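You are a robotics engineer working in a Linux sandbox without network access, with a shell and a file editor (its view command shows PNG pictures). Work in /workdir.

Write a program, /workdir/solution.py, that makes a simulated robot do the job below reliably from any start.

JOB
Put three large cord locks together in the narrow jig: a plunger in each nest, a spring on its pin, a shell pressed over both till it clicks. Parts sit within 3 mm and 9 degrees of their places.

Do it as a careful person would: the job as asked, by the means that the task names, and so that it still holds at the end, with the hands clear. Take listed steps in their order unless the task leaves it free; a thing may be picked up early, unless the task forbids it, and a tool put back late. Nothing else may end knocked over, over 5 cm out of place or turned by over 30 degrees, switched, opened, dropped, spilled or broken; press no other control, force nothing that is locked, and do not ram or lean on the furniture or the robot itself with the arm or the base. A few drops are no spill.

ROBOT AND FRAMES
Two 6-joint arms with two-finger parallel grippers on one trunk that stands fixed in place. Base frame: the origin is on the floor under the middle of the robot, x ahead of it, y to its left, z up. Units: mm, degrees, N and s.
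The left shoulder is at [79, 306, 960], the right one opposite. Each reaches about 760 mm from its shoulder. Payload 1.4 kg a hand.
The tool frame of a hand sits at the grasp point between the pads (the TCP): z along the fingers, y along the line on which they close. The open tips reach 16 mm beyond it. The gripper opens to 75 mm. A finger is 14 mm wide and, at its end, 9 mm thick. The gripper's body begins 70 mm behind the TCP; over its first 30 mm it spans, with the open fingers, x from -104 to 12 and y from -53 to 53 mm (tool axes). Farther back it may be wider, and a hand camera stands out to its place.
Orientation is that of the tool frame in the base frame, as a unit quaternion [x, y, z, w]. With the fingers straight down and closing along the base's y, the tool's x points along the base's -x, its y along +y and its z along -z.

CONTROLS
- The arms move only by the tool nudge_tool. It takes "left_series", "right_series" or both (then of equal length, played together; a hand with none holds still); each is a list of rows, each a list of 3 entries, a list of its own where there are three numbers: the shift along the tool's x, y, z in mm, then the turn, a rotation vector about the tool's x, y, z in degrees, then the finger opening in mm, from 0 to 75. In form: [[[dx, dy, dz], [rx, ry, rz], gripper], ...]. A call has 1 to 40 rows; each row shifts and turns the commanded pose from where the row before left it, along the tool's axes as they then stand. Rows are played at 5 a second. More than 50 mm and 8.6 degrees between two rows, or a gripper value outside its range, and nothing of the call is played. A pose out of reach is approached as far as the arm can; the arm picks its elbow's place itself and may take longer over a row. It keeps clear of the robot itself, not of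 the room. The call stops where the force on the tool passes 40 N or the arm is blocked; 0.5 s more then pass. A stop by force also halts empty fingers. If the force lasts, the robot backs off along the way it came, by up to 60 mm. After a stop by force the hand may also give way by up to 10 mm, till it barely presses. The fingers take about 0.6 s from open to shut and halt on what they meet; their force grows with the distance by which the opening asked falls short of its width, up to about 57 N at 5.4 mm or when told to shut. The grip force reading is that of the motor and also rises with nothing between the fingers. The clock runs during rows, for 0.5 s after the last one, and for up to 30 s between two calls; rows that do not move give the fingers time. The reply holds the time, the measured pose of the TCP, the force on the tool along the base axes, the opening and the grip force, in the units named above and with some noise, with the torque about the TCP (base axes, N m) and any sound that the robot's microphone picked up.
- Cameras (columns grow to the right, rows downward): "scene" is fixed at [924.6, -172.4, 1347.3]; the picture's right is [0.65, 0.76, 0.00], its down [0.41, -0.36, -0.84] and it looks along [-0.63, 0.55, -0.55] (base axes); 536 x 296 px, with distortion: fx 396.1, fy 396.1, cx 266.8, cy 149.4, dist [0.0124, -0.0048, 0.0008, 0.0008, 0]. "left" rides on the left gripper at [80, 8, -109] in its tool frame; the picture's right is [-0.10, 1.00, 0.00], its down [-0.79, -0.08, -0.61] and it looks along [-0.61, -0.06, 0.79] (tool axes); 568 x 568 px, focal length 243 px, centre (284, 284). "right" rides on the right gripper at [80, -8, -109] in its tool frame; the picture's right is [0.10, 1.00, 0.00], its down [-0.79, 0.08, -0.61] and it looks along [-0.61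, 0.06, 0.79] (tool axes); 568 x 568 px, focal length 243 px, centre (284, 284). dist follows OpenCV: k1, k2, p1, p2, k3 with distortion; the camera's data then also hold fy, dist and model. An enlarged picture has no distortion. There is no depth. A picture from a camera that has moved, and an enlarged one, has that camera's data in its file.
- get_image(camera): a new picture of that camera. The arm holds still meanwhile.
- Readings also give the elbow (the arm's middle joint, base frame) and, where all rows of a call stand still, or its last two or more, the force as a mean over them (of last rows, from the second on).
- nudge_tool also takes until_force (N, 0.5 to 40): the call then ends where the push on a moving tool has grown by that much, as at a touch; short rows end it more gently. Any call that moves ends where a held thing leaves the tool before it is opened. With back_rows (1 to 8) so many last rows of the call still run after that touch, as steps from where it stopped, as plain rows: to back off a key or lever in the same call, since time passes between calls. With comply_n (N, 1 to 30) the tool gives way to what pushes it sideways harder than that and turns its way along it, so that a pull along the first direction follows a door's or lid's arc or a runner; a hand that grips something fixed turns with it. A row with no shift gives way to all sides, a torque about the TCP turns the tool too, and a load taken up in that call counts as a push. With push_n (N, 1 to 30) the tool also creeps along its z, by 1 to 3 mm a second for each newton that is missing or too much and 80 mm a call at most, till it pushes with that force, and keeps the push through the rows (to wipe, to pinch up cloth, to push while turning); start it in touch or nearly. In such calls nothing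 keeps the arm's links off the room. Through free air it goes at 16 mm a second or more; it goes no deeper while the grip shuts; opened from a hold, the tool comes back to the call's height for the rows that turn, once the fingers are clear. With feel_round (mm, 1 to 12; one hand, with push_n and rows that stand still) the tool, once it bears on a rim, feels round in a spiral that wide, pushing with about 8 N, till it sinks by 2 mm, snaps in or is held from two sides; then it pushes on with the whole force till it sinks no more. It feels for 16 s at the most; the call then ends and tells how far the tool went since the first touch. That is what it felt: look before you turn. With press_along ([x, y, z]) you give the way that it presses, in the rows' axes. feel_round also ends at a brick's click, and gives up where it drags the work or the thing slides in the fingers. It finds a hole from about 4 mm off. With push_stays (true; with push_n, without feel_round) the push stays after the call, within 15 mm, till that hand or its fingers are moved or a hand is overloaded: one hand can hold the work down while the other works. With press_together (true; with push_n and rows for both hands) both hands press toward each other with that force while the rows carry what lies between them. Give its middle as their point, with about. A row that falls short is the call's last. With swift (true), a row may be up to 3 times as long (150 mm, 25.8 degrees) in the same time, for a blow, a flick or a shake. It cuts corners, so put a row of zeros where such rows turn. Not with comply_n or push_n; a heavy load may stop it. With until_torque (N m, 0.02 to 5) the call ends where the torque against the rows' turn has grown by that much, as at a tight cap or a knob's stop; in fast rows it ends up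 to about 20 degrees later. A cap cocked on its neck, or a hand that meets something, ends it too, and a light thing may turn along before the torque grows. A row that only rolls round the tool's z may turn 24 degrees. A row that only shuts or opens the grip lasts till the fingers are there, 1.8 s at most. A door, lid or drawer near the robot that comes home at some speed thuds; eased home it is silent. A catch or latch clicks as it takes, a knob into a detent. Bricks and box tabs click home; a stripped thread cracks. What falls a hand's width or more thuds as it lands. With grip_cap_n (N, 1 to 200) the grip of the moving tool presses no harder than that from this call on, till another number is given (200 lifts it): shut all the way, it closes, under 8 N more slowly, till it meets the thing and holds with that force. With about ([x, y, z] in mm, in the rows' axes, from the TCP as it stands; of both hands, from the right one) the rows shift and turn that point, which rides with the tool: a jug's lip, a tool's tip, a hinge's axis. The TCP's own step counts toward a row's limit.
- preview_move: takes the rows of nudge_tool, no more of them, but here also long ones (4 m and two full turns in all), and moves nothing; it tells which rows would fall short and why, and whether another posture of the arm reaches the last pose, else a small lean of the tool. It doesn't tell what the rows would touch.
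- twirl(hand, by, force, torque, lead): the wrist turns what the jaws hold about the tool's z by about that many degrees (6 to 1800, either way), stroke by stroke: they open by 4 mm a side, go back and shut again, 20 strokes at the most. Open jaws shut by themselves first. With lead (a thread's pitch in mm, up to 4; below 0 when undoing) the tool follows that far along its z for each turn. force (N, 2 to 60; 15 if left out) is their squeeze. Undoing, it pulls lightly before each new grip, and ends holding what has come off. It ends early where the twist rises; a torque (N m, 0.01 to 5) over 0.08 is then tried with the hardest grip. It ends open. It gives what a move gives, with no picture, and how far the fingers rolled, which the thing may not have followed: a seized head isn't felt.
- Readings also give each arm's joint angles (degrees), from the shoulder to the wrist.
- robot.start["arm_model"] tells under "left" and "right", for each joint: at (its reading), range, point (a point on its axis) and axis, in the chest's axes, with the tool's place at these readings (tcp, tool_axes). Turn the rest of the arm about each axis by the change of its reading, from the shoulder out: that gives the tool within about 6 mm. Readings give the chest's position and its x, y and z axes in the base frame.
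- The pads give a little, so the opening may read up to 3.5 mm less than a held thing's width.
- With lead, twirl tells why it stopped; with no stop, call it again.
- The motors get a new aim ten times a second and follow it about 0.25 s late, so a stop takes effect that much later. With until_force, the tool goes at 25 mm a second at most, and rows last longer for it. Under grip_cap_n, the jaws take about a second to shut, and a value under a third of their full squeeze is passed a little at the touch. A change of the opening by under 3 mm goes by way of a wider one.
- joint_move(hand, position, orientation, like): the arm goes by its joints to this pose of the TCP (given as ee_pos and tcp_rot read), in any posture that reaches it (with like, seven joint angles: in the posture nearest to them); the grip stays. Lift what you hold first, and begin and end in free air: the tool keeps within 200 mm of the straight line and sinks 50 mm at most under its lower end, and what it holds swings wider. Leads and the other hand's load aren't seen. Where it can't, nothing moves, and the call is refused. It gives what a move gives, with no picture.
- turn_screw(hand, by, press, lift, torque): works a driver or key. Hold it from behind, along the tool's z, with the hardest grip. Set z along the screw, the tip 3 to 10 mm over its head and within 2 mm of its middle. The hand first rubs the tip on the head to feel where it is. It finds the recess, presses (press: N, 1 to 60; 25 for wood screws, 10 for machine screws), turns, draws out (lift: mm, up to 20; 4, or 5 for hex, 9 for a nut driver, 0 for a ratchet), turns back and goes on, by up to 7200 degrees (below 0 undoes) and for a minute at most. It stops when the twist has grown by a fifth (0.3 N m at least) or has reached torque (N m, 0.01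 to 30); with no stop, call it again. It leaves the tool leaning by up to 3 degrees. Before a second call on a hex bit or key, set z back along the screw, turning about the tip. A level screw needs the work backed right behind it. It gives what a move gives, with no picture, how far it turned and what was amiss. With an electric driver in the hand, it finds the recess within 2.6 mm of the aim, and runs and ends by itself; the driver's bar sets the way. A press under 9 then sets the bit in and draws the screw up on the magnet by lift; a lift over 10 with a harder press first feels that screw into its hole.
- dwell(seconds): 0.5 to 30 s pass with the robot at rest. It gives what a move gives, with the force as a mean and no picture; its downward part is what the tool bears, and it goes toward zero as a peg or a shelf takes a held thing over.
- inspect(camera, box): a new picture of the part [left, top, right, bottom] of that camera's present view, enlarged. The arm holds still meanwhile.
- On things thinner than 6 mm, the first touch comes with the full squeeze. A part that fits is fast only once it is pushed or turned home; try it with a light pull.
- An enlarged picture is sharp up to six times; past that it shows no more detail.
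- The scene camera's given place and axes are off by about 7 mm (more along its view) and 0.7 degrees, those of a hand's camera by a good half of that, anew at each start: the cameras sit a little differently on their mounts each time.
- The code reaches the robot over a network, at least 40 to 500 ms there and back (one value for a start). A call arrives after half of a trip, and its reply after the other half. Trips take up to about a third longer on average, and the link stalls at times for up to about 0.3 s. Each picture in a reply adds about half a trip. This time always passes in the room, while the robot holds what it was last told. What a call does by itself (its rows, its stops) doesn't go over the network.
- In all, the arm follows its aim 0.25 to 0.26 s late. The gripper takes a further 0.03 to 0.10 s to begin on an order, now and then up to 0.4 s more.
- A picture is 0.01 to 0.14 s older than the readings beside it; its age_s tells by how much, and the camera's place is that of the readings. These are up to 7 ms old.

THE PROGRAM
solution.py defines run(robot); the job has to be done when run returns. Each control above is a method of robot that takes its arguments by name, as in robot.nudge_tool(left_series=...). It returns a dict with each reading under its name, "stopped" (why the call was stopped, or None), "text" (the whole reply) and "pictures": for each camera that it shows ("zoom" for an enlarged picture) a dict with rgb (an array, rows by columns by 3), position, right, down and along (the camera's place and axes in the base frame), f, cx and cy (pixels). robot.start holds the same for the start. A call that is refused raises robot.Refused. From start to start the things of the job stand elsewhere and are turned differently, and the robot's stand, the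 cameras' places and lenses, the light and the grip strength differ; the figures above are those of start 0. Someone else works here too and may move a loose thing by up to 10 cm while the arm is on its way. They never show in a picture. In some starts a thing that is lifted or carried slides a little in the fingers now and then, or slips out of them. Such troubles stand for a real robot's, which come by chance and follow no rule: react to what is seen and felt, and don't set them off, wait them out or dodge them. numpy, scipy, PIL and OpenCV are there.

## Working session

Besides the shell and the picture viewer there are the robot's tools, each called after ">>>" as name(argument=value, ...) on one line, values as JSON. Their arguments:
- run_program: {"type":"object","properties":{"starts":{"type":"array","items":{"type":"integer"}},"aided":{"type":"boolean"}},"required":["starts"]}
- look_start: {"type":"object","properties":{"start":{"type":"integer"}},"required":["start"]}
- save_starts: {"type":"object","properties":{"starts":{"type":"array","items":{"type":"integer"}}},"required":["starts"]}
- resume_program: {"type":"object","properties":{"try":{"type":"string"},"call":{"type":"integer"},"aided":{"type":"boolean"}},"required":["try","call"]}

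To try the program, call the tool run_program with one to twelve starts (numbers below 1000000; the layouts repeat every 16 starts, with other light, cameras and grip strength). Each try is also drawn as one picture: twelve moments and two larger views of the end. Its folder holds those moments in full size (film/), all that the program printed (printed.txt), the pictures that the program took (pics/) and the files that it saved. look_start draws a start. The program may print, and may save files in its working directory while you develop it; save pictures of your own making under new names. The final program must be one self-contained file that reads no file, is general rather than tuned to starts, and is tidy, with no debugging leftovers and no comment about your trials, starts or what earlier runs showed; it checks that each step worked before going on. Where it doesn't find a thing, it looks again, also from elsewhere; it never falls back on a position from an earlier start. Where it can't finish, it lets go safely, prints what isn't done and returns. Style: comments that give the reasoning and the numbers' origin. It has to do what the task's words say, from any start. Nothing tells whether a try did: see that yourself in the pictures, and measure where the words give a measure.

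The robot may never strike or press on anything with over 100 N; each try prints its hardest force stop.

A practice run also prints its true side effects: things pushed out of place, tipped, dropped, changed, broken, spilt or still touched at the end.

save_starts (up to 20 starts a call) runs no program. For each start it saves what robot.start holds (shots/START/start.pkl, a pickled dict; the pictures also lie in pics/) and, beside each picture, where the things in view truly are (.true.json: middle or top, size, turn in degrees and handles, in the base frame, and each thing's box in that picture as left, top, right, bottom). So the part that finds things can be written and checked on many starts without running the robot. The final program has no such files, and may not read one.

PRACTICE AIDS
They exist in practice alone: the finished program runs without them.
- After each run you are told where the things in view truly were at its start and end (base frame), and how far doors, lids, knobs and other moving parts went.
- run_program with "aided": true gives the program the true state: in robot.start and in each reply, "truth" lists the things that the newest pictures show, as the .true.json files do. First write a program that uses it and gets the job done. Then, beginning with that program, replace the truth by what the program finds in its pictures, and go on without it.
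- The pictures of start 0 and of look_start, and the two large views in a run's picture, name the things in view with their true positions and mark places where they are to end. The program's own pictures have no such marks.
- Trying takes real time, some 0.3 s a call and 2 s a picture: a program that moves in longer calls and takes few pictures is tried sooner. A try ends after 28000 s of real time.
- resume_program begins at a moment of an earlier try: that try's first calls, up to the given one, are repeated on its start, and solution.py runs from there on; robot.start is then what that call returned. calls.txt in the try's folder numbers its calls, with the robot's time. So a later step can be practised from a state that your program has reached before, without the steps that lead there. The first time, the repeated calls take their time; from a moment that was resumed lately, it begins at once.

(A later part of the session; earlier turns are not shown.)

```bash
cd /workdir/dev; cat p5_kin.py p6_arm.py
```

```text
# ----------------------------------------------------------------------------
# Arm kinematics.
# ----------------------------------------------------------------------------
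JOINTS = [0, 1, 3, 4, 5, 6]                   # the third of the seven readings is no joint


def read_pose(reply, hand):
    return pose(Rotation.from_quat(reply[hand + '_tcp_rot']).as_matrix(), reply[hand + '_ee_pos'])


class Chain:
    """An arm: base turn, three parallel pitch joints, then two wrist joints whose axes meet."""

    def __init__(self, start, hand):
        model = start['arm_model'][hand]
        chest = pose(Rotation.from_matrix(np.array(start['chest axes']).T).as_matrix(),
                     start['chest position'])
        at = np.array(model['at'])[JOINTS] * DEG
        axes = unit(np.array(model['axis'])[JOINTS]) @ chest[:3, :3].T
        points = apply(chest, np.array(model['point'])[JOINTS])
        self.limits = np.array(model['range'])[JOINTS] * DEG
        # Undo the readings to get the axes at zero.
        undo = np.eye(4)
        self.axes, self.points = np.zeros((6, 3)), np.zeros((6, 3))
        for k in range(6):
            self.axes[k], self.points[k] = undo[:3, :3] @ axes[k], apply(undo, points[k])
            undo = screw(self.axes[k], self.points[k], -at[k]) @ undo
        tool = pose(Rotation.from_matrix(np.array(model['tool_axes']).T).as_matrix(), model['tcp'])
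        self.tool = undo @ chest @ tool
        # The wrist's centre, and the arm's plane at zero with (out, up) as its coordinates.
        self.wrist = self.points[4] + self.axes[4] * ((self.points[5] - self.points[4]) @ self.axes[4])
        self.out = unit(np.cross(self.axes[1], Z))
        self.flat = [complex((p - self.points[0]) @ self.out, p[2])
                     for p in (*self.points[1:4], self.wrist)]

    def links(self, q):
        frames = [np.eye(4)]
        for k in range(6):
            frames.append(frames[-1] @ screw(self.axes[k], self.points[k], q[k]))
        return frames

    def forward(self, q):
        return self.links(q)[6] @ self.tool

    def jacobian(self, q):
        """The tool's shift and turn (base axes) per radian of each joint."""
        frames = self.links(q)
        tcp = (frames[6] @ self.tool)[:3, 3]
        axes = np.array([F[:3, :3] @ a for F, a in zip(frames, self.axes)])
        points = np.array([apply(F, p) for F, p in zip(frames, self.points)])
        return np.c_[np.cross(axes, tcp - points), axes].T

    def skeleton(self, q):
        """Shoulder, elbow, forearm's end and wrist centre for joint angles (..., 6)."""
        pitch = np.cumsum(q[..., 1:4], -1)
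        flat = self.flat[0] + np.cumsum(np.diff(self.flat) * np.exp(-1j * pitch), -1)
        flat = np.concatenate([np.full_like(flat[..., :1], self.flat[0]), flat], -1)
        way = heading(self.out) + q[..., :1] * np.sign(self.axes[0, 2])
        return np.stack([self.points[0, 0] + flat.real * np.cos(way),
                         self.points[0, 1] + flat.real * np.sin(way), flat.imag], -1)

    def inverse(self, T):
        """Joint angles (elbow up) for tool poses (..., 4, 4), and their least distance from a limit.

        That distance is negative out of reach.
        """
        D = np.asarray(T) @ inv(self.tool)
        wrist = D[..., :3, :3] @ self.wrist + D[..., :3, 3]
        dx, dy = wrist[..., 0] - self.points[0, 0], wrist[..., 1] - self.points[0, 1]
        turn = np.angle((dx + 1j * dy) * np.exp(-1j * heading(self.out)))
        c, s = np.cos(turn)[..., None], np.sin(turn)[..., None]
        out = c * self.out + s * np.cross(Z, self.out)
        side = np.cross(Z, out)
        roll_axis = D[..., :3, :3] @ self.axes[5]
        # At zero the roll axis lies along the pitch axis: the fifth angle is the one between them.
        start = self.axes[5] @ self.axes[1]
        q5 = np.arccos(np.clip((roll_axis * side).sum(-1) * np.sign(start), -1, 1))
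        bend_axis = unit(np.cross(side * np.sign(start), roll_axis))
        bend0 = complex(self.axes[4] @ self.out, self.axes[4, 2])
        pitch = -np.angle(((bend_axis * out).sum(-1) + 1j * bend_axis[..., 2]) / bend0)
        turned = D[..., :3, :3] @ self.axes[4]
        q6 = np.arctan2((np.cross(bend_axis, turned) * roll_axis).sum(-1), (bend_axis * turned).sum(-1))
        shoulder, elbow, fore, centre = self.flat
        span = np.hypot(dx, dy) + 1j * wrist[..., 2] - (centre - fore) * np.exp(-1j * pitch) - shoulder
        a, b, d = abs(elbow - shoulder), abs(fore - elbow), np.abs(span)
        cos_bend = (d * d - a * a - b * b) / (2 * a * b)
        bend = np.arccos(np.clip(cos_bend, -1, 1))
        upper = np.angle(span) + np.arctan2(b * np.sin(bend), a + b * np.cos(bend))
        q2 = np.angle(elbow - shoulder) - upper
        q3 = np.angle(fore - elbow) - (upper - bend) - q2
        q = np.stack([turn * np.sign(self.axes[0, 2]), q2, q3, pitch - q2 - q3, q5, q6], -1)
        q = (q + np.pi) % (2 * np.pi) - np.pi
        room = np.minimum(q - self.limits[:, 0], self.limits[:, 1] - q).min(-1)
        return q, np.where(cos_bend > 1, (a + b - d) / a - 0.04, room)


# ----------------------------------------------------------------------------
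# Cameras and arms.
# ----------------------------------------------------------------------------
class Mishap(Exception):
    """A step has not worked: look again and try anew."""


# Half of each joint's backlash, which the readings do not show, and how far its motor lags behind
# its aim through friction. Both are from small moves to and fro in front of the jig.
BACKLASH = np.array([0.145, 0.07, 0.01, 0.02, 0.065, 0.04]) * DEG
FRICTION = np.array([0.06, 0.33, 0.12, 0.55, 0.35, 0.45]) * DEG
# The base and the last two joints move the tool out of the arm's plane.
SIDEWAYS = np.array([True, False, False, False, True, True])
# The base joint comes slowly to its angle from so far, so that its backlash ends up on a known side.
RUN_UP = np.array([0.5, 0, 0, 0, 0, 0]) * DEG
# A hand that pitches by so much for each mm that it comes down keeps shoulder, elbow and wrist all
# turning one way. Otherwise one of them sticks, and the tool strays by up to 3 mm.
RAKE = 0.2 * DEG
# N mm per radian that a joint's motor gives for lagging behind its aim, from presses on the jig.
STIFFNESS = np.array([250, 420, 280, 22, 20, 20]) * 1e3
# A load of so many N is a touch: the force reading's noise is under 1 N.
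TOUCH = 3.5
LINK_BALL = np.r_[box(28, 28, 28), 48 * np.eye(3), -48 * np.eye(3)]


class Camera:
    def __init__(self, robot, name, node):
        self.robot, self.name, self.node = robot, name, node
        self.whole = View(robot.start['pictures'][name], node)
        self.blockers = []

    def look(self, point=None, radius=0.0):
        """A new picture, enlarged till it just holds a ball round the point."""
        size = self.whole.size
        zoom = 0 if point is None else min(size.min() / (2 * radius * self.whole.scale(point)), 6)
        if zoom < 1.15:
            return View(self.robot.get_image(camera=self.name)['pictures'][self.name], self.node, self.blockers)
        half = size / zoom / 2
        middle = np.clip(self.whole.project(point), half, size - half)
        return View(self.enlarged(np.r_[middle - half, middle + half].round()), self.node, self.blockers)

    def enlarged(self, frame):
        return self.robot.inspect(camera=self.name, box=[int(v) for v in frame])['pictures']['zoom']

    def scan(self, points, fineness):
        """Enlarged pictures, joined into one, that show these points at up to so many pixels per mm."""
        size, uv = self.whole.size, self.whole.project(points)
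        tile = np.round(size / np.clip(fineness / self.whole.scale(points.mean(0)), 1.5, 6))
        # Neighbours overlap by two pixels, as the whole picture is slightly distorted.
        cells = np.unique((uv - uv.min(0)) // (tile - 2), axis=0)
        corners = np.unique(np.clip(np.floor(uv.min(0)) + cells * (tile - 2), 0, size - tile), axis=0)
        pictures = [self.enlarged(np.r_[corner, corner + tile]) for corner in corners]
        first = pictures[0]
        places = np.round([[first['cx'] - p['cx'], first['cy'] - p['cy']] for p in pictures]).astype(int)
        places -= places.min(0)
        height, width = first['rgb'].shape[:2]
        rgb = np.empty((*(places.max(0)[::-1] + (height, width)), 3), np.uint8)
        rgb[:] = np.median(np.concatenate([p['rgb'][::8, ::8] for p in pictures]), (0, 1))
        for (u, v), p in zip(places, pictures):
            rgb[v:v + height, u:u + width] = p['rgb']
        return View(dict(first, rgb=rgb, cx=first['cx'] + places[0, 0], cy=first['cy'] + places[0, 1]),
                    self.node, self.blockers)


class ReadingError:
    """Learns how the tool's true pose differs from its reading: a Gaussian process.

    The sizes come from comparing readings with pictures of the jig: most of the error is a
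    constant offset of each joint, a little changes with posture, and half a millimetre
    holds only till the arm has moved on by a few centimetres.
    """

    def __init__(self, chain):
        self.chain, self.places, self.infos, self.pulls = chain, [], [], []
        self.solver = None

    def place(self, q, travel):
        T, J = self.chain.forward(q), self.chain.jacobian(q)
        turn_only, frame, tool = J.copy(), np.eye(6), np.kron(np.eye(2), T[:3, :3])
        turn_only[:3], frame[:3, 3:] = 0, -skew(T[:3, 3] - [500, 0, TABLE])
        steady = np.c_[J * 1.6 * DEG, turn_only * 0.5 * DEG, frame @ spread(10, 0.7) ** 0.5,
                       tool @ spread(1.5, 0.15) ** 0.5]
        return q, travel, steady, np.c_[J * 0.045 * DEG, spread(0.33, 0.02) ** 0.5]

    @staticmethod
    def kernel(a, b):
        (qa, sa, fa, ga), (qb, sb, fb, gb) = ([np.array(v) for v in zip(*p)] for p in (a, b))
        alike = np.exp(-0.5 * ((qa[:, None] - qb[None]) ** 2).sum(2) / (32 * DEG) ** 2)
        recent = np.exp(-np.abs(sa[:, None] - sb[None]) / 25)
        return (np.vstack(fa) @ np.vstack(fb).T + np.kron(alike, spread(0.9, 0.28))
                + np.kron(recent, np.ones((6, 6))) * (np.vstack(ga) @ np.vstack(gb).T))

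    def add(self, q, travel, info, pull):
        if self.places and travel - self.places[-1][1] < 0.5:
            self.infos[-1], self.pulls[-1] = self.infos[-1] + info, self.pulls[-1] + pull
        else:
            # The first fixes are wide pictures of the jig and stay; of the rest the oldest go.
            for series, item in ((self.places, self.place(q, travel)), (self.infos, info), (self.pulls, pull)):
                series[:] = series[:8] + series[8:][-50:] + [item]
        self.solver = None

    def predict(self, q, travel):
        here = [self.place(q, travel)]
        prior = self.kernel(here, here)
        if not self.places:
            return np.zeros(6), prior
        if self.solver is None:
            info = block_diag(*self.infos)
            self.solver = np.linalg.solve(np.eye(len(info)) + info @ self.kernel(self.places, self.places),
                                          np.c_[np.concatenate(self.pulls), info])
        k = self.kernel(here, self.places)
        cov = prior - k @ self.solver[:, 1:] @ k.T
        return k @ self.solver[:, 0], (cov + cov.T) / 2 + spread(0.1, 0.02)


class Arm:
    """One arm. `tool` is the node of its true pose; the camera and the fingers hang on it."""

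    def __init__(self, robot, hand):
        self.robot, self.hand, self.chain = robot, hand, Chain(robot.start, hand)
        self.error = ReadingError(self.chain)
        self.read = read_pose(robot.start, hand)
        self.travel, self.way = 0.0, np.ones(6)          # each joint's last sense of turning
        self.idle = np.zeros(6, bool)                    # joints whose aims rest amid their slack
        self.width = self.opening = min(robot.start[hand + '_width'], 75)
        self.given_mount = inv(self.read) @ View(robot.start['pictures'][hand]).read
        self.tool = Node(self.read)
        self.body = Node(np.eye(4), hand_shape(self.width), parent=self.tool)
        self.camera = Camera(robot, hand, Node(self.given_mount, parent=self.tool))
        self.limbs = Node(np.eye(4))
        # The upward force read after a descent in free air, and what the hand now bears beyond it.
        self.friction, self.load, self.bent = 2.5, 0.0, False
        self.sounds, self.lookouts = [], []
        self.sync(self.read)
        # The joint angles round which the present command holds the arm, and their variance (mm2).
        self.rest, self.doubt, self.lead = self.q, 9.0, 0

    def sync(self, reading=None):
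        """Learn from any fit of the tool since the last reading, and take a new one."""
        tool, read = self.tool, self.read
        if reading is not None:
            motors = self.chain.inverse(reading)[0]
            q = motors - self.way * BACKLASH
            if self.idle[0]:
                q[0] = np.clip(self.q[0], motors[0] - BACKLASH[0], motors[0] + BACKLASH[0])
            read = self.chain.forward(q)
        if tool.cov is not tool.prior_cov and not self.bent:
            after, before = np.linalg.inv(tool.cov), np.linalg.inv(tool.prior_cov)
            self.error.add(self.q, self.travel, after - before,
                           after @ gap(tool.local, self.read) - before @ gap(tool.prior, self.read))
        moved = gap(read, self.read)
        self.travel += max(norm(moved[:3]) + 60 * norm(moved[3:]) - 0.4, 0)
        self.read, self.q = read, self.chain.inverse(read)[0]
        self.offset, cov = self.error.predict(self.q, self.travel)
        # Under a load the arm bends unread, by about 2 mm for 15 N. Nothing is learned from that.
        self.bent = self.load > TOUCH
        tool.reset(nudged(read, self.offset), cov + self.bent * spread(0.13 * self.load, 0.03 * self.load))
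        self.limbs.shape = Shape()
        bones = self.chain.skeleton(self.q)
        for a, b in zip(bones, bones[1:]):
            self.limbs.shape.solid(np.r_[a + LINK_BALL, b + LINK_BALL], edges=False)

    def calibrate(self):
        """Find the camera's true place on the hand from how it sees the fingers, open and nearly shut."""
        mount, tool = self.camera.node, self.tool
        mount.reset(self.given_mount, spread(4, 0.5))
        tool.reset(tool.local, None)
        wide = View(self.robot.start['pictures'][self.hand], mount), Node(np.eye(4), finger_shape(self.width),
                                                                         parent=tool)
        fit([wide], blurs=(6, 4, 2, 1), step=3, seek=10)
        self.grip(14)
        close = self.look(self.tool.T[:3, 3], 36), Node(np.eye(4), finger_shape(self.width), parent=tool)
        close[0].blockers = []
        tool.reset(tool.local, None)
        fit([wide, close], blurs=(4, 2, 1, 1), step=3, seek=3)
        mount.reset(mount.local, None)
        self.sync()

    def look(self, point=None, radius=0.0):
        view = self.camera.look(point, radius)
        self.sync(view.read @ inv(self.given_mount))
        return view

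    def joints(self, goal):
        """The joint readings at which the tool truly has this pose."""
        q = self.chain.inverse(nudged(goal, -self.offset))[0]
        far = norm(gap(goal, self.tool.T)[:3])
        return self.chain.inverse(nudged(goal, -self.error.predict(q, self.travel + far)[0]))[0]

    def follow(self, path, touch=False, push=None):
        """Go through joint angles, one a row. With `touch` the hand may come to bear on something.

        A joint that turns back has its friction and backlash taken up at once, so that all start together.
        A sideways joint that is not needed is aimed at the middle of them, where the aim's jitter
        does not move it. With `push`, one number a row, the aims lead further by what makes the tool
        push straight down so hard.
        """
        def aim():
            return self.chain.forward(self.rest + self.way * ~self.idle * (FRICTION + BACKLASH) + self.lead)

        last, rows, first, farthest = aim(), [], self.rest, self.rest
        self.idle = SIDEWAYS & (np.abs(np.array(path) - first).max(0) < 0.02 * DEG)
        for k, q in enumerate(path):
            self.way = np.where((farthest - q) * self.way > 0.03 * DEG, -self.way, self.way)
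            farthest = np.where((q - farthest) * self.way > 0, q, farthest)
            self.rest = q
            self.lead = 0 if push is None else -push[k] * self.chain.jacobian(q)[2] / STIFFNESS
            step = gap(aim(), last)
            pieces = int(max(norm(step[:3]) / 48, norm(step[3:]) / (8.4 * DEG))) + 1
            for _ in range(pieces):
                new = nudged(last, step / pieces)
                row, last = inv(last) @ new, new
                rows.append([row[:3, 3].tolist(), (rotvec(row[:3, :3]) / DEG).tolist(), self.opening])
        rows.append([[0, 0, 0], [0, 0, 0], self.opening])
        for k in range(0, len(rows), 40):
            reply = self.robot.nudge_tool(**{self.hand + '_series': rows[k:k + 40]})
            self.sounds.append(str(reply.get('heard')))
            self.width, self.force = reply[self.hand + '_width'], np.array(reply[self.hand + '_ft_force'])
            self.load = max(self.force[2] - self.friction, 0) * touch
            self.body.shape = hand_shape(self.width)
            self.sync(read_pose(reply, self.hand))
            if reply['stopped']:
                # After a stop the command is the reading.
                self.rest, self.lead, self.doubt = self.q - self.way * ~self.idle * FRICTION, 0, 9.0
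                raise Mishap(f"the {self.hand} arm was stopped: {reply['stopped']}")
        far = norm(self.chain.jacobian(self.q)[:3] @ (self.rest - first))
        if far > 0.01 and push is None and not self.bent:
            # The arm stops at random within 0.5 mm of where the command holds it: average that out.
            self.doubt += 0.2 ** 2 + (0.03 * far) ** 2
            gain = self.doubt / (self.doubt + 0.5 ** 2)
            self.rest = self.rest + (self.q - self.rest) * [gain * (not self.idle[0]), gain, gain, gain, 1, 1]
            self.doubt *= 1 - gain

    def line(self, start, end, pace):
        """Joint angles that take the tool straight from one set to another, `pace` mm a row."""
        a, b = self.chain.forward(start), self.chain.forward(end)
        step = gap(b, a)
        count = int(max(norm(step[:3]) / pace, norm(step[3:]) / (6 * DEG))) + 1
        return list(self.chain.inverse(np.array([nudged(a, step * (k + 1) / count) for k in range(count)]))[0])

    def raked(self, tool, point, height):
        """The pose from which the hand comes down by a height to `tool`. `point`, in the tool's frame, goes straight."""
        axis = self.chain.jacobian(self.chain.inverse(tool)[0])[3:, 1]
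        return shift(0, 0, height) @ screw(axis, apply(tool, point), -RAKE * height) @ tool

    def spare(self, q, point, kept):
        """Joint angles that put a point of the hand where q does, as far as they can without the joints `kept`."""
        target, q = apply(self.chain.forward(q), point), np.where(kept, self.rest, q)
        ways = np.array([[1, 0, 0, 0, 0, 0], [0, 1, 0, -1, 0, 0], [0, 0, 1, -1, 0, 0]]).T[:, int(kept[0]):]
        for _ in range(2):
            T, J = self.chain.forward(q), self.chain.jacobian(q)
            moves = (J[:3] - skew(T[:3, :3] @ point) @ J[3:]) @ ways
            q = q + ways @ np.linalg.lstsq(moves, target - apply(T, point), rcond=None)[0]
        return q

    def aside(self, goal, point):
        """How far a point of the hand is from its goal across the arm's plane, which a descent does not mend."""
        return (apply(self.tool.T, point) - apply(goal, point)) @ self.chain.jacobian(self.q)[3:, 1]

    def land(self, goal, point, leeway):
        """Come down on a pose in free air, always in the same way, till the readings are within a leeway."""
        for attempt in range(8):
            q = self.joints(goal)
            # The last two joints are too sticky for small turns.
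            q = self.spare(q, point, (np.arange(6) > 3) & (np.abs(q - self.rest) < 0.9 * DEG))
            tool = self.chain.forward(q)
            path = self.chain.inverse(np.array([self.raked(tool, point, h) for h in (8, 8, 8, 5.4, 2.7, 0)]))[0]
            path -= np.outer([1, 1, 0.5, 0, 0, 0], RUN_UP)
            self.follow([*self.line(self.rest, path[0], 8), *path[1:]])
            self.friction += 0.5 * (self.force[2] - self.friction)
            if (abs(self.aside(goal, point)) < leeway * (1 + 0.1 * attempt)
                    and norm(apply(self.tool.T, point) - apply(goal, point)) < 1 + leeway):
                return

    def descend(self, goal, point):
        """Go on down to a pose, in the arm's plane. What is amiss in that plane is mended in the first row."""
        q = self.spare(self.joints(goal(0)), point, SIDEWAYS)
        height = (apply(self.chain.forward(self.rest), point) - apply(self.chain.forward(q), point))[2]
        heights = np.linspace(height, 0, int(abs(height) / 2.5) + 2)[1:]
        self.follow([self.spare(self.joints(goal(h)), point, SIDEWAYS) for h in heights], True)

    def rise(self, height):
        """Straight up, as far as the arm reaches."""
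        steps = np.linspace(0, height, int(height / 4) + 2)[1:]
        path, room = self.chain.inverse(np.array([shift(0, 0, s) @ self.chain.forward(self.rest) for s in steps]))
        self.follow(path[:int(np.cumprod(room > 0).sum())])

    def slide(self, way, pace=2.0):
        """Move straight and slowly by a shift, maybe against something."""
        end = self.chain.inverse(shift(way) @ self.chain.forward(self.rest))[0]
        self.follow(self.line(self.rest, end, pace), True)

    def bear_down(self, start, end):
        """Change the downward push from one force to another, by up to 3 N a row, and hold it briefly."""
        push = np.r_[np.linspace(start, end, int(abs(end - start) / 3) + 2)[1:], end]
        self.follow([self.rest] * len(push), True, push)

    @property
    def empty(self):
        """Fingers that hold something stay at least 2 mm wider than they are asked to."""
        return self.width < self.opening + 0.8

    def grip(self, opening):
        self.opening = float(np.clip(opening, 0, 75))
        self.follow([self.rest] * 3, True)
```

```bash
cd /workdir/dev; cat p7_space.py p8_find.py
```

```text
# ----------------------------------------------------------------------------
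# Keeping clear of things.
# ----------------------------------------------------------------------------
def prism(T, x, y, z, pad=0.0):
    """The planes of a box that is carried down to the floor: what clears it may rise straight up."""
    planes = [[1, 0, 0, -x[1]], [-1, 0, 0, x[0]], [0, 1, 0, -y[1]], [0, -1, 0, y[0]], [0, 0, 1, -z[1]]]
    return (np.array(planes) - [0, 0, 0, pad]) @ inv(T)


def prism_round(node, pad=0.0):
    """The upright prism that holds a node's shape, turned like its flattest axis."""
    axes = node.T[:3, :3].T
    frame = pose(rot(Z * heading(axes[np.abs(axes[:, 2]).argmin()])), node.T[:3, 3])
    corners = apply(inv(frame) @ node.T, node.shape.corners)
    return prism(frame, *np.c_[corners.min(0), corners.max(0)], pad)


def outside(planes, points):
    return (np.asarray(points) @ planes[:, :3].T + planes[:, 3]).max(-1)


def leaflet_prism(T, pad):
    planes = [[1, 0, 0, -210], [-1, 0, 0, -210], [0, -0.867, 0.498, -83.7], [0, 0.988, 0.155, -95.3], [0, 0, 1, -265]]
    return (np.array(planes) - [0, 0, 0, pad]) @ inv(T)


def cluster(points, radii):
    """Balls, with the middle and the radius of one that holds them all."""
    points = np.asarray(points, float)
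    middle = (points.min(0) + points.max(0)) / 2
    return points, np.broadcast_to(radii, len(points)), middle, (np.linalg.norm(points - middle, axis=1) + radii).max()


# What a finger touches is stouter than it looks: 14 mm wide and 9 thick at its end, which is rounded.
# Rows: the tool's z, then the finger's least and greatest x and its outer face's distance from the pad.
FINGER_BULK = np.array([(-50, -64, 7.5, 23.5), (-12.8, -30.5, 7, 13), (14, -7, 7, 9.5), (17.4, -4.2, 4.2, 9)])


@functools.cache
def hand_balls(width, play=0.0):
    """The hand as clusters of balls, fingertips first, as each finger opens by `play` from a width.

    The eyes guide only the fingertips, so farther back the radii grow by what 1.5 degrees would make.
    """
    groups = []
    for stations in ((17.4, 14, 11.5, 9, 6, 3), (0, -4, -8, -12.8, -18), (-24, -31, -38, -44, -50)):
        points = []
        for z in stations:
            back, front, outer = (np.interp(z, FINGER_BULK[:, 0], column) for column in FINGER_BULK.T[1:])
            sides = width / 2 + np.linspace(0, outer + play, 4)
            points.append(grid(np.linspace(back, front, 3 if z > 5 else 5), np.r_[sides, -sides], [z]))
        groups.append(np.concatenate(points))
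    for x in ((-104, -90, -75), (-60, -46, -32), (-17, -3, 12)):
        groups.append(np.r_[grid(x, np.linspace(-53, 53, 9), [-70]), grid(x[::2], [-53, 0, 53], [-100])])
    return [cluster(p, 0.026 * np.maximum(np.hypot(p[:, 0], p[:, 2] - FINGER_TIP) - 8, 0)) for p in groups] + [
        cluster([[80, 8, -109], [80, -8, -109], [55, 0, -112], [30, 0, -115]], [21, 21, 17, 17]),
        cluster([[-44, 0, z] for z in (-120, -150, -180)], 46)]


class Space:
    """The room's obstacles as convex prisms. Floors are those that fingertips may come close to."""

    def __init__(self, floors, others):
        self.floors, self.planes = len(floors), np.array([*floors, *others])

    def gaps(self, points):
        """(..., 3) -> (..., obstacle): distance from each, a little low near its edges."""
        return functools.reduce(np.maximum, (points @ p[:, :3].T + p[:, 3] for p in self.planes.transpose(1, 0, 2)))

    def hand(self, tools, clusters, enough=8.0):
        """For tool poses (n, 4, 4): how far the fingertips stay off the floors, and all else off all.

        Distances beyond `enough` are given as that.
        """
        least = np.full((2, len(tools)), float(enough))
        for k, (points, radii, middle, reach) in enumerate(clusters):
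            i, j = np.nonzero(self.gaps(tools[:, :3, :3] @ middle + tools[:, :3, 3]) < reach + enough)
            planes = self.planes[j] @ tools[i]
            gaps = functools.reduce(np.maximum, (p[:, :3] @ points.T + p[:, 3:] for p in planes.transpose(1, 0, 2)))
            np.minimum.at(least, (((j >= self.floors) | (k > 0)).astype(int), i), (gaps - radii).min(1))
        return least

    def links(self, chain, q):
        """How far the forearm and the wrist stay off all, for joint angles (n, 6)."""
        _, elbow, fore, wrist = np.moveaxis(chain.skeleton(q), 1, 0)
        return self.gaps(np.array([elbow, (elbow + fore) / 2, (elbow + 3 * fore) / 4, fore, wrist])).min((0, 2)) - 55


# Out of the way of the other arm and of the scene camera: drawn in, raised and turned outward.
PARKED = {'left': np.array([-50, -10, 95, 78, 90, 0]) * DEG, 'right': np.array([-50, -10, 95, 78, 90, 0]) * DEG}


def joint_line(chain, a, b, pace):
    """Joint angles evenly from a to b, so that the tool goes about `pace` mm a row."""
    far = norm(chain.forward(a)[:3, 3] - chain.forward(b)[:3, 3])
    count = int(max(far / pace, np.abs(b - a).max() / (0.2 * pace * DEG))) + 1
    return a + (b - a) * np.linspace(0, 1, count + 1)[1:, None]


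def route(arm, goal, space, load=None, pace=30.0):
    """Joint readings that take the arm to the readings `goal`: up, across and down, as low as is safe."""
    chain = arm.chain
    balls = hand_balls(round(max(arm.width, arm.opening)))
    if load is not None:
        balls = balls + [cluster(apply(load.local, box(*load.kind.half)), 1.0)]

    def raised(q, z):
        T = chain.forward(q)
        rise = max(z - T[2, 3], 0)
        steps = np.linspace(0, rise, int(rise / (0.6 * pace)) + 2)
        path, room = chain.inverse(np.array([shift(0, 0, s) @ T for s in steps]))
        return path[:max(int(np.cumprod(room > 2 * DEG).sum()), 1)]

    def clearance(path):
        tools = np.array([nudged(chain.forward(q), arm.offset) for q in path])
        return min(space.hand(tools, balls, 15).min(), space.links(chain, path).min())

    best = None
    for z in TABLE + np.array([45, 60, 80, 105, 140, 190, 250]):
        up, down = raised(arm.q, z), raised(goal, z)[::-1]
        drawn_in = [np.r_[q[0], PARKED[arm.hand][1:]] for q in (up[-1], down[0])]
        for stops in [[]] + ([drawn_in[:1], drawn_in[1:], drawn_in] if z > TABLE + 100 else []):
            corners = [up[-1], *stops, down[0]]
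            room = min(clearance(np.r_[[a], joint_line(chain, a, b, 10)]) for a, b in zip(corners, corners[1:]))
            # Corners are cut by a few mm on the move, so the arm rests for a row at each.
            across = [q for a, b in zip(corners, corners[1:]) for q in (a, *joint_line(chain, a, b, pace))]
            path = [*up[1:], *across, *down]
            if room >= 12:
                return path
            if best is None or room > best[0]:
                best = room, path
    return best[1] if best[0] > 3 else None


# ----------------------------------------------------------------------------
# Finding the board and the jig.
# ----------------------------------------------------------------------------
def slab_guesses(view, inner, outer, z, half, count):
    """Poses on the table of a rectangle, z high, that has the colour `inner` with `outer` round it."""
    cell, reach = 5.0, 130
    steps = np.arange(-reach, reach + 1) * cell
    guesses, scores = [], []
    size = (2 * np.round(np.array(half) / cell) + 1).astype(int)
    for yaw in np.arange(0, 180, 4) * DEG:
        # Squares round the middle of the arms' common reach, along the rectangle's own axes.
        points = apply(pose(rot(Z * yaw), [450, 0, z]), grid(steps, steps, [0.0])).reshape(len(steps), -1, 3)
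        uv = view.project(points)
        a, b = (view.sample(m, uv) * view.inside(uv) for m in (inner, outer))
        within, around = ([cv2.boxFilter(m, -1, tuple(int(n) for n in s[::-1]), normalize=False) for m in (a, b)]
                          for s in (size, size + 6))
        rim = np.prod(size + 6) - np.prod(size)
        score = within[0] / np.prod(size) + (0.5 * (around[1] - within[1]) - (around[0] - within[0])) / rim
        for i, j in zip(*np.nonzero((score == cv2.dilate(score, np.ones((9, 9)))) & (score > 0.3))):
            guesses.append([*points[i, j, :2], yaw / DEG * 2])
            scores.append(score[i, j])
    if not guesses:
        return []
    guesses = np.array(guesses)
    return [pose(rot(Z * guesses[k, 2] / 2 * DEG), [*guesses[k, :2], 0])
            for k in peaks(guesses, np.array(scores), 30, count)]


def slide_fit(view, body, span, span_deg, others=()):
    """Search round a body's pose on its level with the camera held still, then fit it. Returns its support."""
    view, start, cov = view.frozen(), body.T, spread([20, 20, 0.01], [0.01, 0.01, 10])
    # Over more than about 35 mm the body's looks change too much for one search.
    count, results = int(span / 36) + 1, [(0.0, start)]
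    for x, y in grid(*[(2 * np.arange(count) + 1 - count) * span / count] * 2):
        body.reset(shift(x, y, 0) @ start, cov)
        probe, first, reach = Probe(view, body, others, 2, 3.0), body.T, 1.15 * span / count
        if probe.n < max(0.25 * probe.whole, 20):
            continue
        centre = first[:3, 3]
        step = max(1.5 / view.scale(centre), reach / 12)
        moves = grid(*[np.arange(-reach, reach + 0.1, step)] * 2, np.linspace(-span_deg, span_deg, 13) * DEG)
        R = Rotation.from_rotvec(moves[:, 2:] * Z).as_matrix().transpose(0, 2, 1)
        pick = np.linspace(0, probe.n - 1, 120).astype(int)
        scores = view.match((probe.points[pick] - centre) @ R + centre + (moves * [1, 1, 0])[:, None],
                            probe.directions[pick] @ R, max(1, round(0.7 * step * view.scale(centre))))
        for k in peaks(moves * [1, 1, 100], scores, 2.5 * step, 3):
            body.reset(nudged(first, np.r_[moves[k, :2], 0, 0, 0, moves[k, 2]]), cov)
            results.append((mean_support(fit([(view, body)], others, (2.5, 1.5, 1), 4.0)), body.T))
    support, T = max(results, key=lambda r: r[0])
    body.reset(T, cov)
    return support


# ----------------------------------------------------------------------------
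# Finding the parts.
# ----------------------------------------------------------------------------
class Part(Node):
    def __init__(self, kind, T, cov, parent=None):
        super().__init__(T, kind.shape, cov, parent)
        self.kind = kind
        self.nest = None                      # its number, once the part is in one
        self.home = False                     # it sits there as it should
        self.clicked = False
        self.doubt = 0.0                      # a cost that lets other parts go first


def lying_spread(kind, R, mm, deg):
    """How a resting part may differ from a guess: only an upright shell can rock, in its own plane."""
    cov = spread([mm, mm, 0.3], [0.5, 0.5, 0.01 if kind is SPRING and abs(R[2, 2]) > 0.5 else deg])
    if kind is SHELL and abs(R[2, 1]) < 0.5:
        cov[3:, 3:] += np.outer(R[:, 1], R[:, 1]) * (6 * DEG) ** 2
    return cov


def coverage(view, part, mask, others):
    """The mean of a mask over the part's visible bulk, and in a band round its outline."""
    points = apply(part.T, part.shape.corners[:, None] * np.array([0.45, 0.8])[:, None]).reshape(-1, 3)
    points = points[view.inside(view.project(points)) & ~view.blocked(points, others, part)]
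    if len(points) < 12:
        return 0.0, 0.0
    hull = cv2.convexHull(view.project(apply(part.T, part.shape.corners)).astype(np.float32))[:, 0]
    band = hull + unit(hull - hull.mean(0)) * 3 * view.scale(part.T[:3, 3])
    return tuple(float(view.sample(mask, p[None]).mean()) for p in (view.project(points), band))


def judge(view, part, others):
    """How well a view bears a part out: as a share, and as mm of edge seen beyond what chance gives.

    The share is None if the view shows too little of the part.
    """
    probe = part.shape.probe(view, part, others, 4, 3.0)
    if probe.n < max(0.3 * probe.whole, 10) or not view.inside(view.project(apply(part.T, part.shape.corners))).all():
        return None, 0.0
    scale = view.scale(part.T[:3, 3])
    if part.kind is SPRING:
        inside, around = coverage(view, part, probe.view.tone[..., 0] / 100, others)
        share = probe.support() * np.clip((inside - around) / 0.45, 0, 1)
    else:
        share = probe.support(max(1.0, 0.17 * scale)) * min(coverage(view, part, view.white, others)[0] / 0.2, 1)
    return share, (share - 0.55) * probe.n * max(3.0 / scale, 0.25)


def guess_poses(view, pixel, kind):
    """Slide a kind's outline round a pixel in all its resting poses: the best (score, turn, pixel)."""
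    eye, spot = view.cam.T[:3, 3], view.on_level(pixel, TABLE + 12)
    reach = max(0.8 * kind.half.max(), 9) * view.scale(spot)
    step = max(reach / 13, 1.5)
    shifts, guesses = grid(*[np.arange(-reach, reach, step)] * 2), []
    for rest, span in kind.rests:
        yaws, scores, middles = np.arange(0, span, 12 * DEG), [], []
        for yaw in yaws:
            T = pose(rot(Z * yaw) @ rest, spot)
            points, directions, _ = kind.shape.samples(apply(inv(T), eye), kind.half.max() / 6)
            points = apply(T, points)
            uv = view.project(points)
            across = unit(view.project(points + directions @ T[:3, :3].T) - uv)[:, ::-1] * [1, -1]
            seen = view.wires(T) if kind is SPRING else view
            score = seen.agreement(uv + shifts[:, None], across, max(round(0.7 * step), 1))
            scores.append(score.max())
            middles.append(pixel + shifts[score.argmax()])
        guesses += [(scores[k], rot(Z * yaws[k]) @ rest, middles[k])
                    for k in peaks(yaws[:, None], np.array(scores), 30 * DEG, 4 if span > 4 else 2)]
    return [g for g in guesses if g[0] > 0.65 * max(g[0] for g in guesses)]


def identify(views, pixel, kinds, levels, others):
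    """The part of these kinds that best explains the views round a pixel of the first, or None.

    levels(point, margin) gives the heights of the surfaces that a part may stand on near a point.
    """
    view, best, most = views[0], None, -5.0
    spot = view.on_level(pixel, TABLE + 12)
    blurs = np.array([1.2, 0.7, 0.4]) * np.clip(view.scale(spot), 2.5, 4)
    guesses = [(kind, *guess) for kind in kinds for guess in guess_poses(view, pixel, kind)]
    for kind, score, R, middle in guesses:
        for level in levels(spot, 18) if score > 0.5 * max(g[1] for g in guesses) else ():
            T = pose(R, view.on_level(middle, level + kind.height(R)))
            if level not in levels(T[:3, 3], 3):
                continue
            part = Part(kind, T, lying_spread(kind, R, 3, 10))
            pairs = [(v, part) for v in views]
            restore = remember(n for n in free_nodes(pairs) if n is not part)
            fit(pairs, others, blurs, 3.0)
            shares, lengths = zip(*(judge(v, part, others) for v in views))
            restore()
            # Most parts stand upright: it takes 6 mm more of edge to believe otherwise.
            evidence = sum(lengths) - 6 * (R[2, 2] < 0.5)
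            if (shares[0] or 0) > 0.66 and evidence > most:
                best, most, part.doubt = part, evidence, 12 * max(0.9 - shares[0], 0)
    return best


def find_parts(view, allowed, levels, known, furniture):
    """The parts in a view beside the known ones. allowed(points) tells where on the table they may be."""
    view, found = view.frozen(), []
    scale = view.scale(view.on_level(view.size / 2, TABLE))
    white = cv2.morphologyEx(view.white, cv2.MORPH_OPEN, round_kernel(2 * scale))
    wiry = view.ripple(round_kernel(0.9 * scale)) * (1 - cv2.dilate(white, round_kernel(1.5 * scale)))
    for mask, size, kinds in ((white, 4, (PLUNGER, SHELL)), (wiry, 2, (SPRING,))):
        mask = cv2.GaussianBlur(mask, (0, 0), size * scale)
        pixels = np.argwhere(mask[::3, ::3] > 0.3)[:, ::-1] * 3
        spots = view.on_level(pixels, TABLE + 1)
        keep = allowed(spots)
        keep[keep] = ~view.blocked(spots[keep])
        pixels = pixels[keep]

        def unexplained(part):
            hull = cv2.convexHull(view.project(apply(part.T, part.shape.corners)).astype(np.float32))
            return np.array([cv2.pointPolygonTest(hull, p, True) < -2.5 * scale for p in pixels.tolist()], bool)

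        for part in (*known, *found):
            pixels = pixels[unexplained(part)]
        for _ in range(30):
            if not len(pixels):
                break
            pixel = pixels[mask[pixels[:, 1], pixels[:, 0]].argmax()]
            part = identify([view], pixel, kinds, levels, [*furniture, *known, *found])
            pixels = pixels[np.linalg.norm(pixels - pixel, axis=1) > 3.5 * size * scale]
            # What is mostly hidden behind another part may only have borrowed that one's edges.
            if part and allowed(part.T[None, :3, 3])[0] and not any(
                    p.shape.hides(apply(inv(p.T) @ part.T, part.shape.corners), apply(inv(p.T), view.cam.T[:3, 3]),
                                  1.0).mean() > 0.5 or norm(part.T[:3, 3] - p.T[:3, 3]) < 7 for p in (*known, *found)):
                found.append(part)
                pixels = pixels[unexplained(part)]
    return found


def seek_in_plane(views, kind, T, frame, span, span_deg, others):
    """Find a part that may have slid and turned from T in the x-z plane of a frame, as between the pads.

    Returns the share of it that the views bear out, and its pose.
    """
    views, axes = [v.frozen() for v in views], np.kron(np.eye(2), frame[:3, :3])
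    cov = axes @ spread([2, 0.5, 2], [2, 6, 2]) @ axes.T
    steps = np.linspace(-span, span, 2 * int(span) + 1)
    moves, turns = grid(steps, [0.0], steps) @ frame[:3, :3].T, np.arange(-span_deg, span_deg + 1, 6.0)
    scores = np.zeros((len(turns), len(moves)))
    for row, turn in zip(scores, turns):
        trial = Part(kind, screw(frame[:3, 1], T[:3, 3], turn * DEG) @ T, cov)
        for probe in (kind.shape.probe(v, trial, others, 2, 6.0) for v in views):
            if probe.n >= 10:
                row += probe.view.match(probe.points + moves[:, None], probe.directions,
                                        max(round(0.5 * probe.view.scale(T[:3, 3])), 1))
    guesses = np.c_[np.repeat(turns, len(moves)), np.tile(moves, (len(turns), 1))]
    best, most = (0.0, T), -np.inf
    for turn, *move in guesses[peaks(guesses, scores.ravel(), np.array([10, 2.5, 2.5, 2.5]), 5)]:
        trial = Part(kind, shift(move) @ screw(frame[:3, 1], T[:3, 3], turn * DEG) @ T, cov)
        fit([(v, trial) for v in views], others, (4, 2, 1), 4.0)
        shares, lengths = zip(*(judge(v, trial, others) for v in views))
        if sum(lengths) > most:
            best, most = (next((s for s in shares if s is not None), 0.0), trial.T), sum(lengths)
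    return best


def spring_shows(view, plunger, others):
    """Whether a spring stands on a plunger's pin; None if the view cannot tell.

    An empty notch looks much like wires, so only the spring's top counts. That stands clear of
    the notch in a view from 38 degrees off the plumb line or more.
    """
    side = np.cross(plunger.T[:3, 2], unit(plunger.T[:3, 3] - view.cam.T[:3, 3]))
    axis = apply(plunger.T, np.linspace(PIN_TIP + 2.5, NOTCH_FLOOR + 2 * SPRING_HALF[2] - 0.5, 9)[:, None] * Z)
    if view.blocked(axis, others).mean() > 0.3 or norm(side) < np.sin(38 * DEG):
        return None
    points = axis + np.array([-1.5, 0, 1.5, -7, -6, 6, 7])[:, None, None] * unit(side)
    wires = view.sample(view.wires(plunger.T).tone[..., 0], view.project(points)).mean(1) / 100
    return bool(wires[:3].mean() - wires[3:].mean() > 0.3)
```

```bash
cd /workdir/dev; cat p90_plan.py
```

```text
# ----------------------------------------------------------------------------
# Choosing grasps.
# ----------------------------------------------------------------------------
PLAY = 3.0                                    # between each open finger and the part, as a rule
REGRASP = 4.0                                 # the cost of setting a part down on the way
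DRAG = 28.0                                   # the soft arm lags by up to 8 mm of this
BARE_HAND = hand_shape(10)


@functools.cache
def grasps(kind):
    """All the clean ways to hold a kind: the tool's poses in the part's frame, the widths, and costs."""
    found, thin = [], X if kind is SPRING else Y
    for axis, aim, cost in kind.grips:
        for turn in np.arange(0, 360, 3) * DEG:
            along = rot(axis * turn) @ (X if axis[2] else Z)
            R = np.c_[np.cross(axis, along), axis, along]
            width = 2 * kind.half @ np.abs(axis)
            found.append((pose(R, aim - along * (FINGER_TIP - kind.bite)), width, cost))
            # A part that lies flat is taken with a corner of the pads, which just touches the table.
            down = thin * np.sign(along @ thin)
            if along @ down > 0.5 and abs(axis @ thin) < 0.5:
                corner = np.array([np.clip(40 * R[:, 0] @ down, -5.5, 5.5), 0, FINGER_TIP])
                lowest = max(down @ R @ [x, 0, z] for z, *sides, _ in FINGER_BULK[-2:] for x in sides)
                depth = min(kind.half @ np.abs(thin) - 0.1, 5.0)
                origin = aim - R @ (corner * [0.5, 0, 1] - 0.8 * depth * Z)
                found.append((pose(R, origin + down * (depth - lowest - origin @ down)), width, cost + 0.6))
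    return tuple(np.array(column) for column in zip(*found))


def ramp(value, free, worst, cost, give=0.0):
    """No cost at `free`, growing to `cost` at `worst`, and not allowed beyond, but for a share `give`."""
    share = np.maximum((value - free) / (worst - free), 0)
    return np.where(share > 1 + give, np.inf, cost * share ** 2)


def tool_costs(arm, tools, widths, space, eye, give=0.0, play=PLAY):
    """What it costs an arm to work with its tool at each of these poses, which lie close together."""
    costs = ramp(np.abs(tools[:, 2, 1]), 0.12, 0.6, 20) + ramp(tools[:, 2, 2], -0.75, -0.3, 2, give)
    point = (tools @ [0, 0, FINGER_TIP, 1]).mean(0)[:3]
    # A typical posture tells how the readings will be off there.
    out = unit((point - arm.chain.points[0]) * [1, 1, 0])
    typical = arm.chain.inverse(pose(np.c_[-out, np.cross(Z, out), -Z] @ rot(-0.4 * Y), point))[0]
    offset = arm.error.predict(typical, arm.travel + 100)[0]
    live = np.nonzero(costs < np.inf)[0]
    for rise in (40, 0):
        read = tools[live]
        read[:, :3, :3] = rot(-offset[3:]) @ read[:, :3, :3]
        read[:, :3, 3] += rise * Z - offset[:3]
        q, room = arm.chain.inverse(read)
        # With the elbow bent by less than 30 degrees the force reading runs wild.
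        costs[live] += ramp(room / DEG, 15, 3, 1.5, give) + ramp(q[:, 2] / DEG, 50, 30, 1.5, give)
        keep = costs[live] < np.inf
        live, q = live[keep], q[keep]
    if len(live):
        tools, widths = tools[live], np.broadcast_to(widths, len(costs))[live]
        extra = ramp(space.links(arm.chain, q), 30, 5, 3, give)
        for width in np.unique(widths):
            floor, rest = space.hand(tools[widths == width], hand_balls(width, play))
            extra[widths == width] += ramp(floor, 1.5, -0.4, 0.7, 4 * give) + ramp(rest, 7, 0.5, 4, give)
        # The hand's camera sees best from 55 degrees off the plumb line. The scene camera should
        # see the fingertips too, and from another side.
        sight = tools[:, :3, :3] @ unit([80, 0, -125])
        toward = unit(eye - point)
        extra += ((np.arccos(sight[:, 2]) / DEG - 52) / 35) ** 2 + 6 * np.maximum(sight @ toward - 0.75, 0)
        eyes = ((eye - tools[:, :3, 3])[:, None] @ tools[:, :3, :3])[:, 0]
        bones = arm.chain.skeleton(q)[:, 1:] - point
        bones = np.concatenate([bones, (bones[:, 1:] + bones[:, :-1]) / 2], 1)
        extra += 2.0 * (BARE_HAND.hides(eyes, np.array([0, 0, FINGER_TIP + 4]), 1.0)
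                        | (np.linalg.norm(np.cross(bones, toward), axis=2).min(1) < 60))
        costs[live] += extra
    return costs


def grasp_costs(arm, kind, T, space, eye, give=0.0):
    """For each clean grasp of a part at T: what it costs this arm, and the best tool pose for it."""
    keys, widths, plain = grasps(kind)
    twins = T @ kind.twins
    if kind is SPRING:
        # It is never held by its lower end.
        twins = twins[twins[:, 2, 2] > -0.5]
    tools = twins[:, None] @ keys
    costs = tool_costs(arm, tools.reshape(-1, 4, 4), np.tile(widths, len(twins)), space, eye, give)
    costs = costs.reshape(len(twins), -1) + plain
    return costs.min(0), tools[costs.argmin(0), np.arange(len(keys))]


def pinches(part, random, count=4000):
    """Rough ways to take a part that lies too awkwardly for a clean one: clean grasps, askew at random.

    The closing pads square the part up, or at least hold it well enough to bring it into the open.
    Returns the tool's poses, the widths to clear, the clean grasps' poses and numbers, and costs.
    """
    kind = part.kind
    keys, widths, plain = grasps(kind)
    clean = (part.T @ kind.twins)[:, None] @ keys
    twin, key = np.nonzero((np.abs(clean[..., 2, 1]) < 0.15) & (clean[..., 2, 2] < -0.3))
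    chosen = random.integers(len(key), size=count)
    clean, key, reach = clean[twin, key][chosen], key[chosen], max(0.5 * kind.half[0], 4.5)
    lean, yaw, slide, lift = random.uniform(-1, 1, (4, count)) * [[0.55], [0.8], [reach], [3]]
    lean *= random.random(count) < 0.6
    level = unit(np.cross(clean[:, :3, 1], Z))
    R = (Rotation.from_rotvec(yaw[:, None] * Z) * Rotation.from_rotvec(lean[:, None] * level)).as_matrix()
    tools = clean.copy()
    tools[:, :3, :3] = R @ clean[:, :3, :3]
    tools[:, :3, 3] += ((clean - tools)[:, :3, 2] * (FINGER_TIP - 3) + slide[:, None] * level
                        + np.maximum(lift, 0)[:, None] * Z)
    # Centre the fingers on the part, and see how much of it comes between the pads.
    corners = part.shape.corners
    bulk = np.concatenate([corners * [a, 1, b] if kind is not SPRING else corners * [1, 1, a * (2 * b - 1)]
                           for a in (0.2, 0.5, 0.75, 1) for b in (0.2, 0.6, 1)])
    bulk = apply(part.T, bulk[random.choice(len(bulk), 300)])
    local = (bulk - tools[:, None, :3, 3]) @ tools[:, :3, :3]
    low, high = local[..., 1].min(1), local[..., 1].max(1)
    tools[:, :3, 3] += tools[:, :3, 1] * ((low + high) / 2)[:, None]
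    between = (np.abs(local[..., 0]) < 5) & (local[..., 2] < FINGER_TIP - 1)
    caught = np.where(between, local[..., 1], -99).max(1) - np.where(between, local[..., 1], 99).min(1)
    good = (caught > 0.9 * widths[key]) & (between.mean(1) > 0.04)
    # Pads that meet a broad side askew may not square it up. A standing spring is round.
    askew = lean ** 2 + yaw ** 2 * (kind is not SPRING or abs(part.T[2, 2]) < 0.5)
    costs = plain[key] + askew * (6 + widths[key] / 2) + 0.4 * np.maximum(lift, 0) + (slide / reach) ** 2
    return tools[good], np.ceil(high - low)[good], clean[good], key[good], costs[good]


class Grasp:
    """How an arm is to take a part. `grip` is the tool's pose in the part's frame.

    The fingers must clear `span` by `play`. Shut, they stand `width` apart along `axis` of the part.
    """

    def __init__(self, cost, arm, part, tool, width, span=None, clean=None, play=PLAY):
        self.cost, self.arm, self.part, self.width, self.play = cost, arm, part, width, play
        self.grip, self.span = inv(part.T) @ tool, span or width
        self.axis = part.T[:3, :3].T @ (tool if clean is None else clean)[:3, 1]
        self.rough = clean is not None
        self.stroke = None                    # if set, the shut fingers only drag the part so far


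class Planner:
    """Plans how to bring a part of a kind to a nest, if need be by way of free spots on the mat."""

    def __init__(self, bench, kind, nest, without=()):
        self.bench, self.kind, self.nest, self.eye = bench, kind, nest, bench.scene.node.T[:3, 3]
        self.last = self.costs(self.seat(), bench.space(without, nest))
        if self.last.min() == np.inf:
            self.last = self.costs(self.seat(), bench.space(without, nest), 0.15)

    def blocker(self):
        """The loose part that stands in the hand's way to the nest, if there is one."""
        loose = [p for p in self.bench.parts if p.nest is None]

        def cost(kept):
            return Planner(self.bench, self.kind, self.nest, [p for p in loose if p is not kept]).last.min()

        return max(loose, key=cost) if self.last.min() > cost(None) + 3 * REGRASP else None

    def seat(self):
        return shift(0, 0, self.kind.drop) @ self.bench.seat(self.kind, self.nest)

    def costs(self, T, space, give=0.0):
        return np.concatenate([grasp_costs(arm, self.kind, T, space, self.eye, give)[0] for arm in self.bench.arms])

    def detours(self):
        """The stops, what is left to do from each, and what is left to do once the part is held by each grasp."""
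        space, stops, table = self.bench.space(), [], []
        for spot in self.bench.free_spots():
            for rest, span in self.kind.rests:
                for yaw in np.arange(0, span * (rest[2, 2] > -0.5), 22.5 * DEG):
                    stops.append(pose(rot(Z * yaw) @ rest, spot + Z * self.kind.height(rest)))
                    table.append(self.costs(stops[-1], space) + (rest[2, 2] < 0.5))
        table, onward = np.array(table).reshape(-1, len(self.last)), self.last
        for _ in range(4):
            left = (table + onward).min(1) + REGRASP
            onward = np.minimum(self.last, (table + left[:, None]).min(0, initial=np.inf))
        return stops, left, onward

    def grasp(self, parts, grudge):
        """The best way to take one of the parts, or None. grudge(arm, part, tools) gives further costs."""
        firsts = []
        for part in parts:
            space = self.bench.space(without=[part], nest=part.nest)
            for k, arm in enumerate(self.bench.arms):
                costs, tools = grasp_costs(arm, self.kind, part.T, space, self.eye)
                firsts.append((k, part, costs + part.doubt + grudge(arm, part, tools), tools))

        def best(onward):
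            totals = np.array([costs + onward.reshape(2, -1)[k] for k, _, costs, _ in firsts])
            row, key = np.unravel_index(totals.argmin(), totals.shape)
            k, part, _, tools = firsts[row]
            return Grasp(totals[row, key], self.bench.arms[k], part, tools[key], grasps(self.kind)[1][key])

        found = best(self.last)
        if found.cost >= 2 * REGRASP + self.last.min():
            found = best(self.detours[2])
        if found.cost > 7 * REGRASP + self.last.min():
            found = min([found, *(g for part in parts for g in self.pinch(part, grudge))], key=lambda g: g.cost)
        if found.cost > 15 * REGRASP + self.last.min():
            found = min([found, *(g for part in parts for g in self.drag(part, grudge))], key=lambda g: g.cost)
        return found if found.cost < np.inf else None

    def pinch(self, part, grudge):
        """Yields the best rough ways to take a part, out of some batches."""
        space, random = self.bench.space(without=[part]), np.random.default_rng(0)
        for _ in range(8):
            tools, spans, clean, keys, plain = pinches(part, random)
            for arm, onward in zip(self.bench.arms, self.detours[2].reshape(2, -1)):
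                for play, cost in ((PLAY, 3 * REGRASP), (1.5, 4 * REGRASP)):
                    costs = (plain + cost + part.doubt + grudge(arm, part, tools) + onward[keys]
                             + tool_costs(arm, tools, spans, space, self.eye, 0.1, play))
                    k = costs.argmin()
                    yield Grasp(costs[k], arm, part, tools[k], grasps(part.kind)[1][keys[k]], spans[k], clean[k], play)

    def drag(self, part, grudge, count=4000):
        """Yields for each arm the best of some random ways to draw a part into the open, with shut fingertips on it."""
        bench, random, tips = self.bench, np.random.default_rng(0), hand_balls(0)[0][0]
        space, top = bench.space(without=[part]), part.T[:3, 3] + Z * part.kind.height(part.T[:3, :3])
        for arm in bench.arms:
            yaw, tilt, aside, way = random.uniform([-1, 0, -6, 0], [1, 1, 6, 2 * np.pi], (count, 4)).T
            tools = np.tile(np.eye(4), (count, 1, 1))
            R = tools[:, :3, :3] = Rotation.from_euler(
                'ZY', np.c_[heading(top - arm.chain.points[0]) + yaw, np.pi - tilt]).as_matrix()
            contact = tips[(R[:, 2] @ tips.T).argmin(1)] * [1, 0, 1] + aside[:, None] * Y
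            tools[:, :3, 3] = top - (R @ contact[..., None])[..., 0]
            strokes = DRAG * np.c_[np.cos(way), np.sin(way), 0 * way]
            costs = 12 * REGRASP + self.last.min() + part.doubt + grudge(arm, part, tools) + (aside / 4) ** 2
            for share in (0, 0.5, 1):
                moved = tools.copy()
                moved[:, :3, 3] += share * strokes
                costs += tool_costs(arm, moved, 0, space, self.eye, 0.1, 0.5)
            # It should end clear of all, and nearer to the arm.
            ends = part.T[:3, 3] + strokes
            costs += (ramp(space.gaps(ends)[:, 1:].min(1), 35, 8, 12) + np.where(bench.allowed(ends), 0, np.inf)
                      + ramp(np.linalg.norm((ends - arm.chain.points[0])[:, :2], axis=1), 500, 700, 8))
            k = costs.argmin()
            grasp = Grasp(costs[k], arm, part, tools[k], 0, play=0.5)
            grasp.stroke = strokes[k]
            yield grasp

    def target(self, arm, part, seat_cost):
        """Where to put a part as it is now held: its pose there, and whether that is its place in the nest."""
        def best(T, space):
            twins = T @ part.kind.twins
            if part.kind is SPRING:
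                # Its own ends are alike, but the fingers must be at the upper one.
                twins = twins[twins[:, 2, 2] * (inv(part.local) @ [0, 0, FINGER_TIP - 3, 1])[2] > -0.5]
            costs = tool_costs(arm, twins @ inv(part.local), round(arm.width + 1), space, self.eye, 0.2)
            return costs.min(), twins[costs.argmin()]

        cost, T = best(self.seat(), self.bench.space(nest=self.nest))
        found = cost + seat_cost, shift(0, 0, -self.kind.drop) @ T, True
        if found[0] >= 2 * REGRASP + self.last.min():
            space, (stops, left, _) = self.bench.space(), self.detours
            for stop, onward in zip(stops, np.minimum(left, 60)):
                if onward < found[0] and space.gaps(stop[:3, 3])[1:].min() > 25:
                    cost, T = best(stop, space)
                    found = min(found, (cost + onward + (abs(T[2, 2]) < 0.5), T, False), key=lambda f: f[0])
        if found[0] == np.inf:
            raise Mishap(f'no place was found to put the {part.kind.name}')
        return found[1:]


def best_order(bench):
    """The leaflet's order, unless a finished lock would then stand in the hand's way."""
    eye = bench.scene.node.T[:3, 3]

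    @functools.cache
    def cost(kind, nest, done):
        placed = [Part(k, bench.seat(k, n), None) for k, n in done]
        for part, (_, n) in zip(placed, done):
            part.nest = n
        space = bench.space(without=bench.parts, nest=nest, extra=placed)
        T = shift(0, 0, kind.drop) @ bench.seat(kind, nest)
        return min(40, *(grasp_costs(arm, kind, T, space, eye)[0].min() for arm in bench.arms))

    def total(order):
        return sum(cost(kind, nest, frozenset(order[:k])) for k, (kind, nest) in enumerate(order))

    leaflet = [(kind, 0) for kind in KINDS] + [(kind, nest) for kind in KINDS for nest in (1, 2)]
    other = min(([(kind, nest) for nest in nests for kind in KINDS] for nests in ((0, 1, 2), (2, 1, 0))), key=total)
    return other if total(other) < total(leaflet) - 2 else leaflet
```

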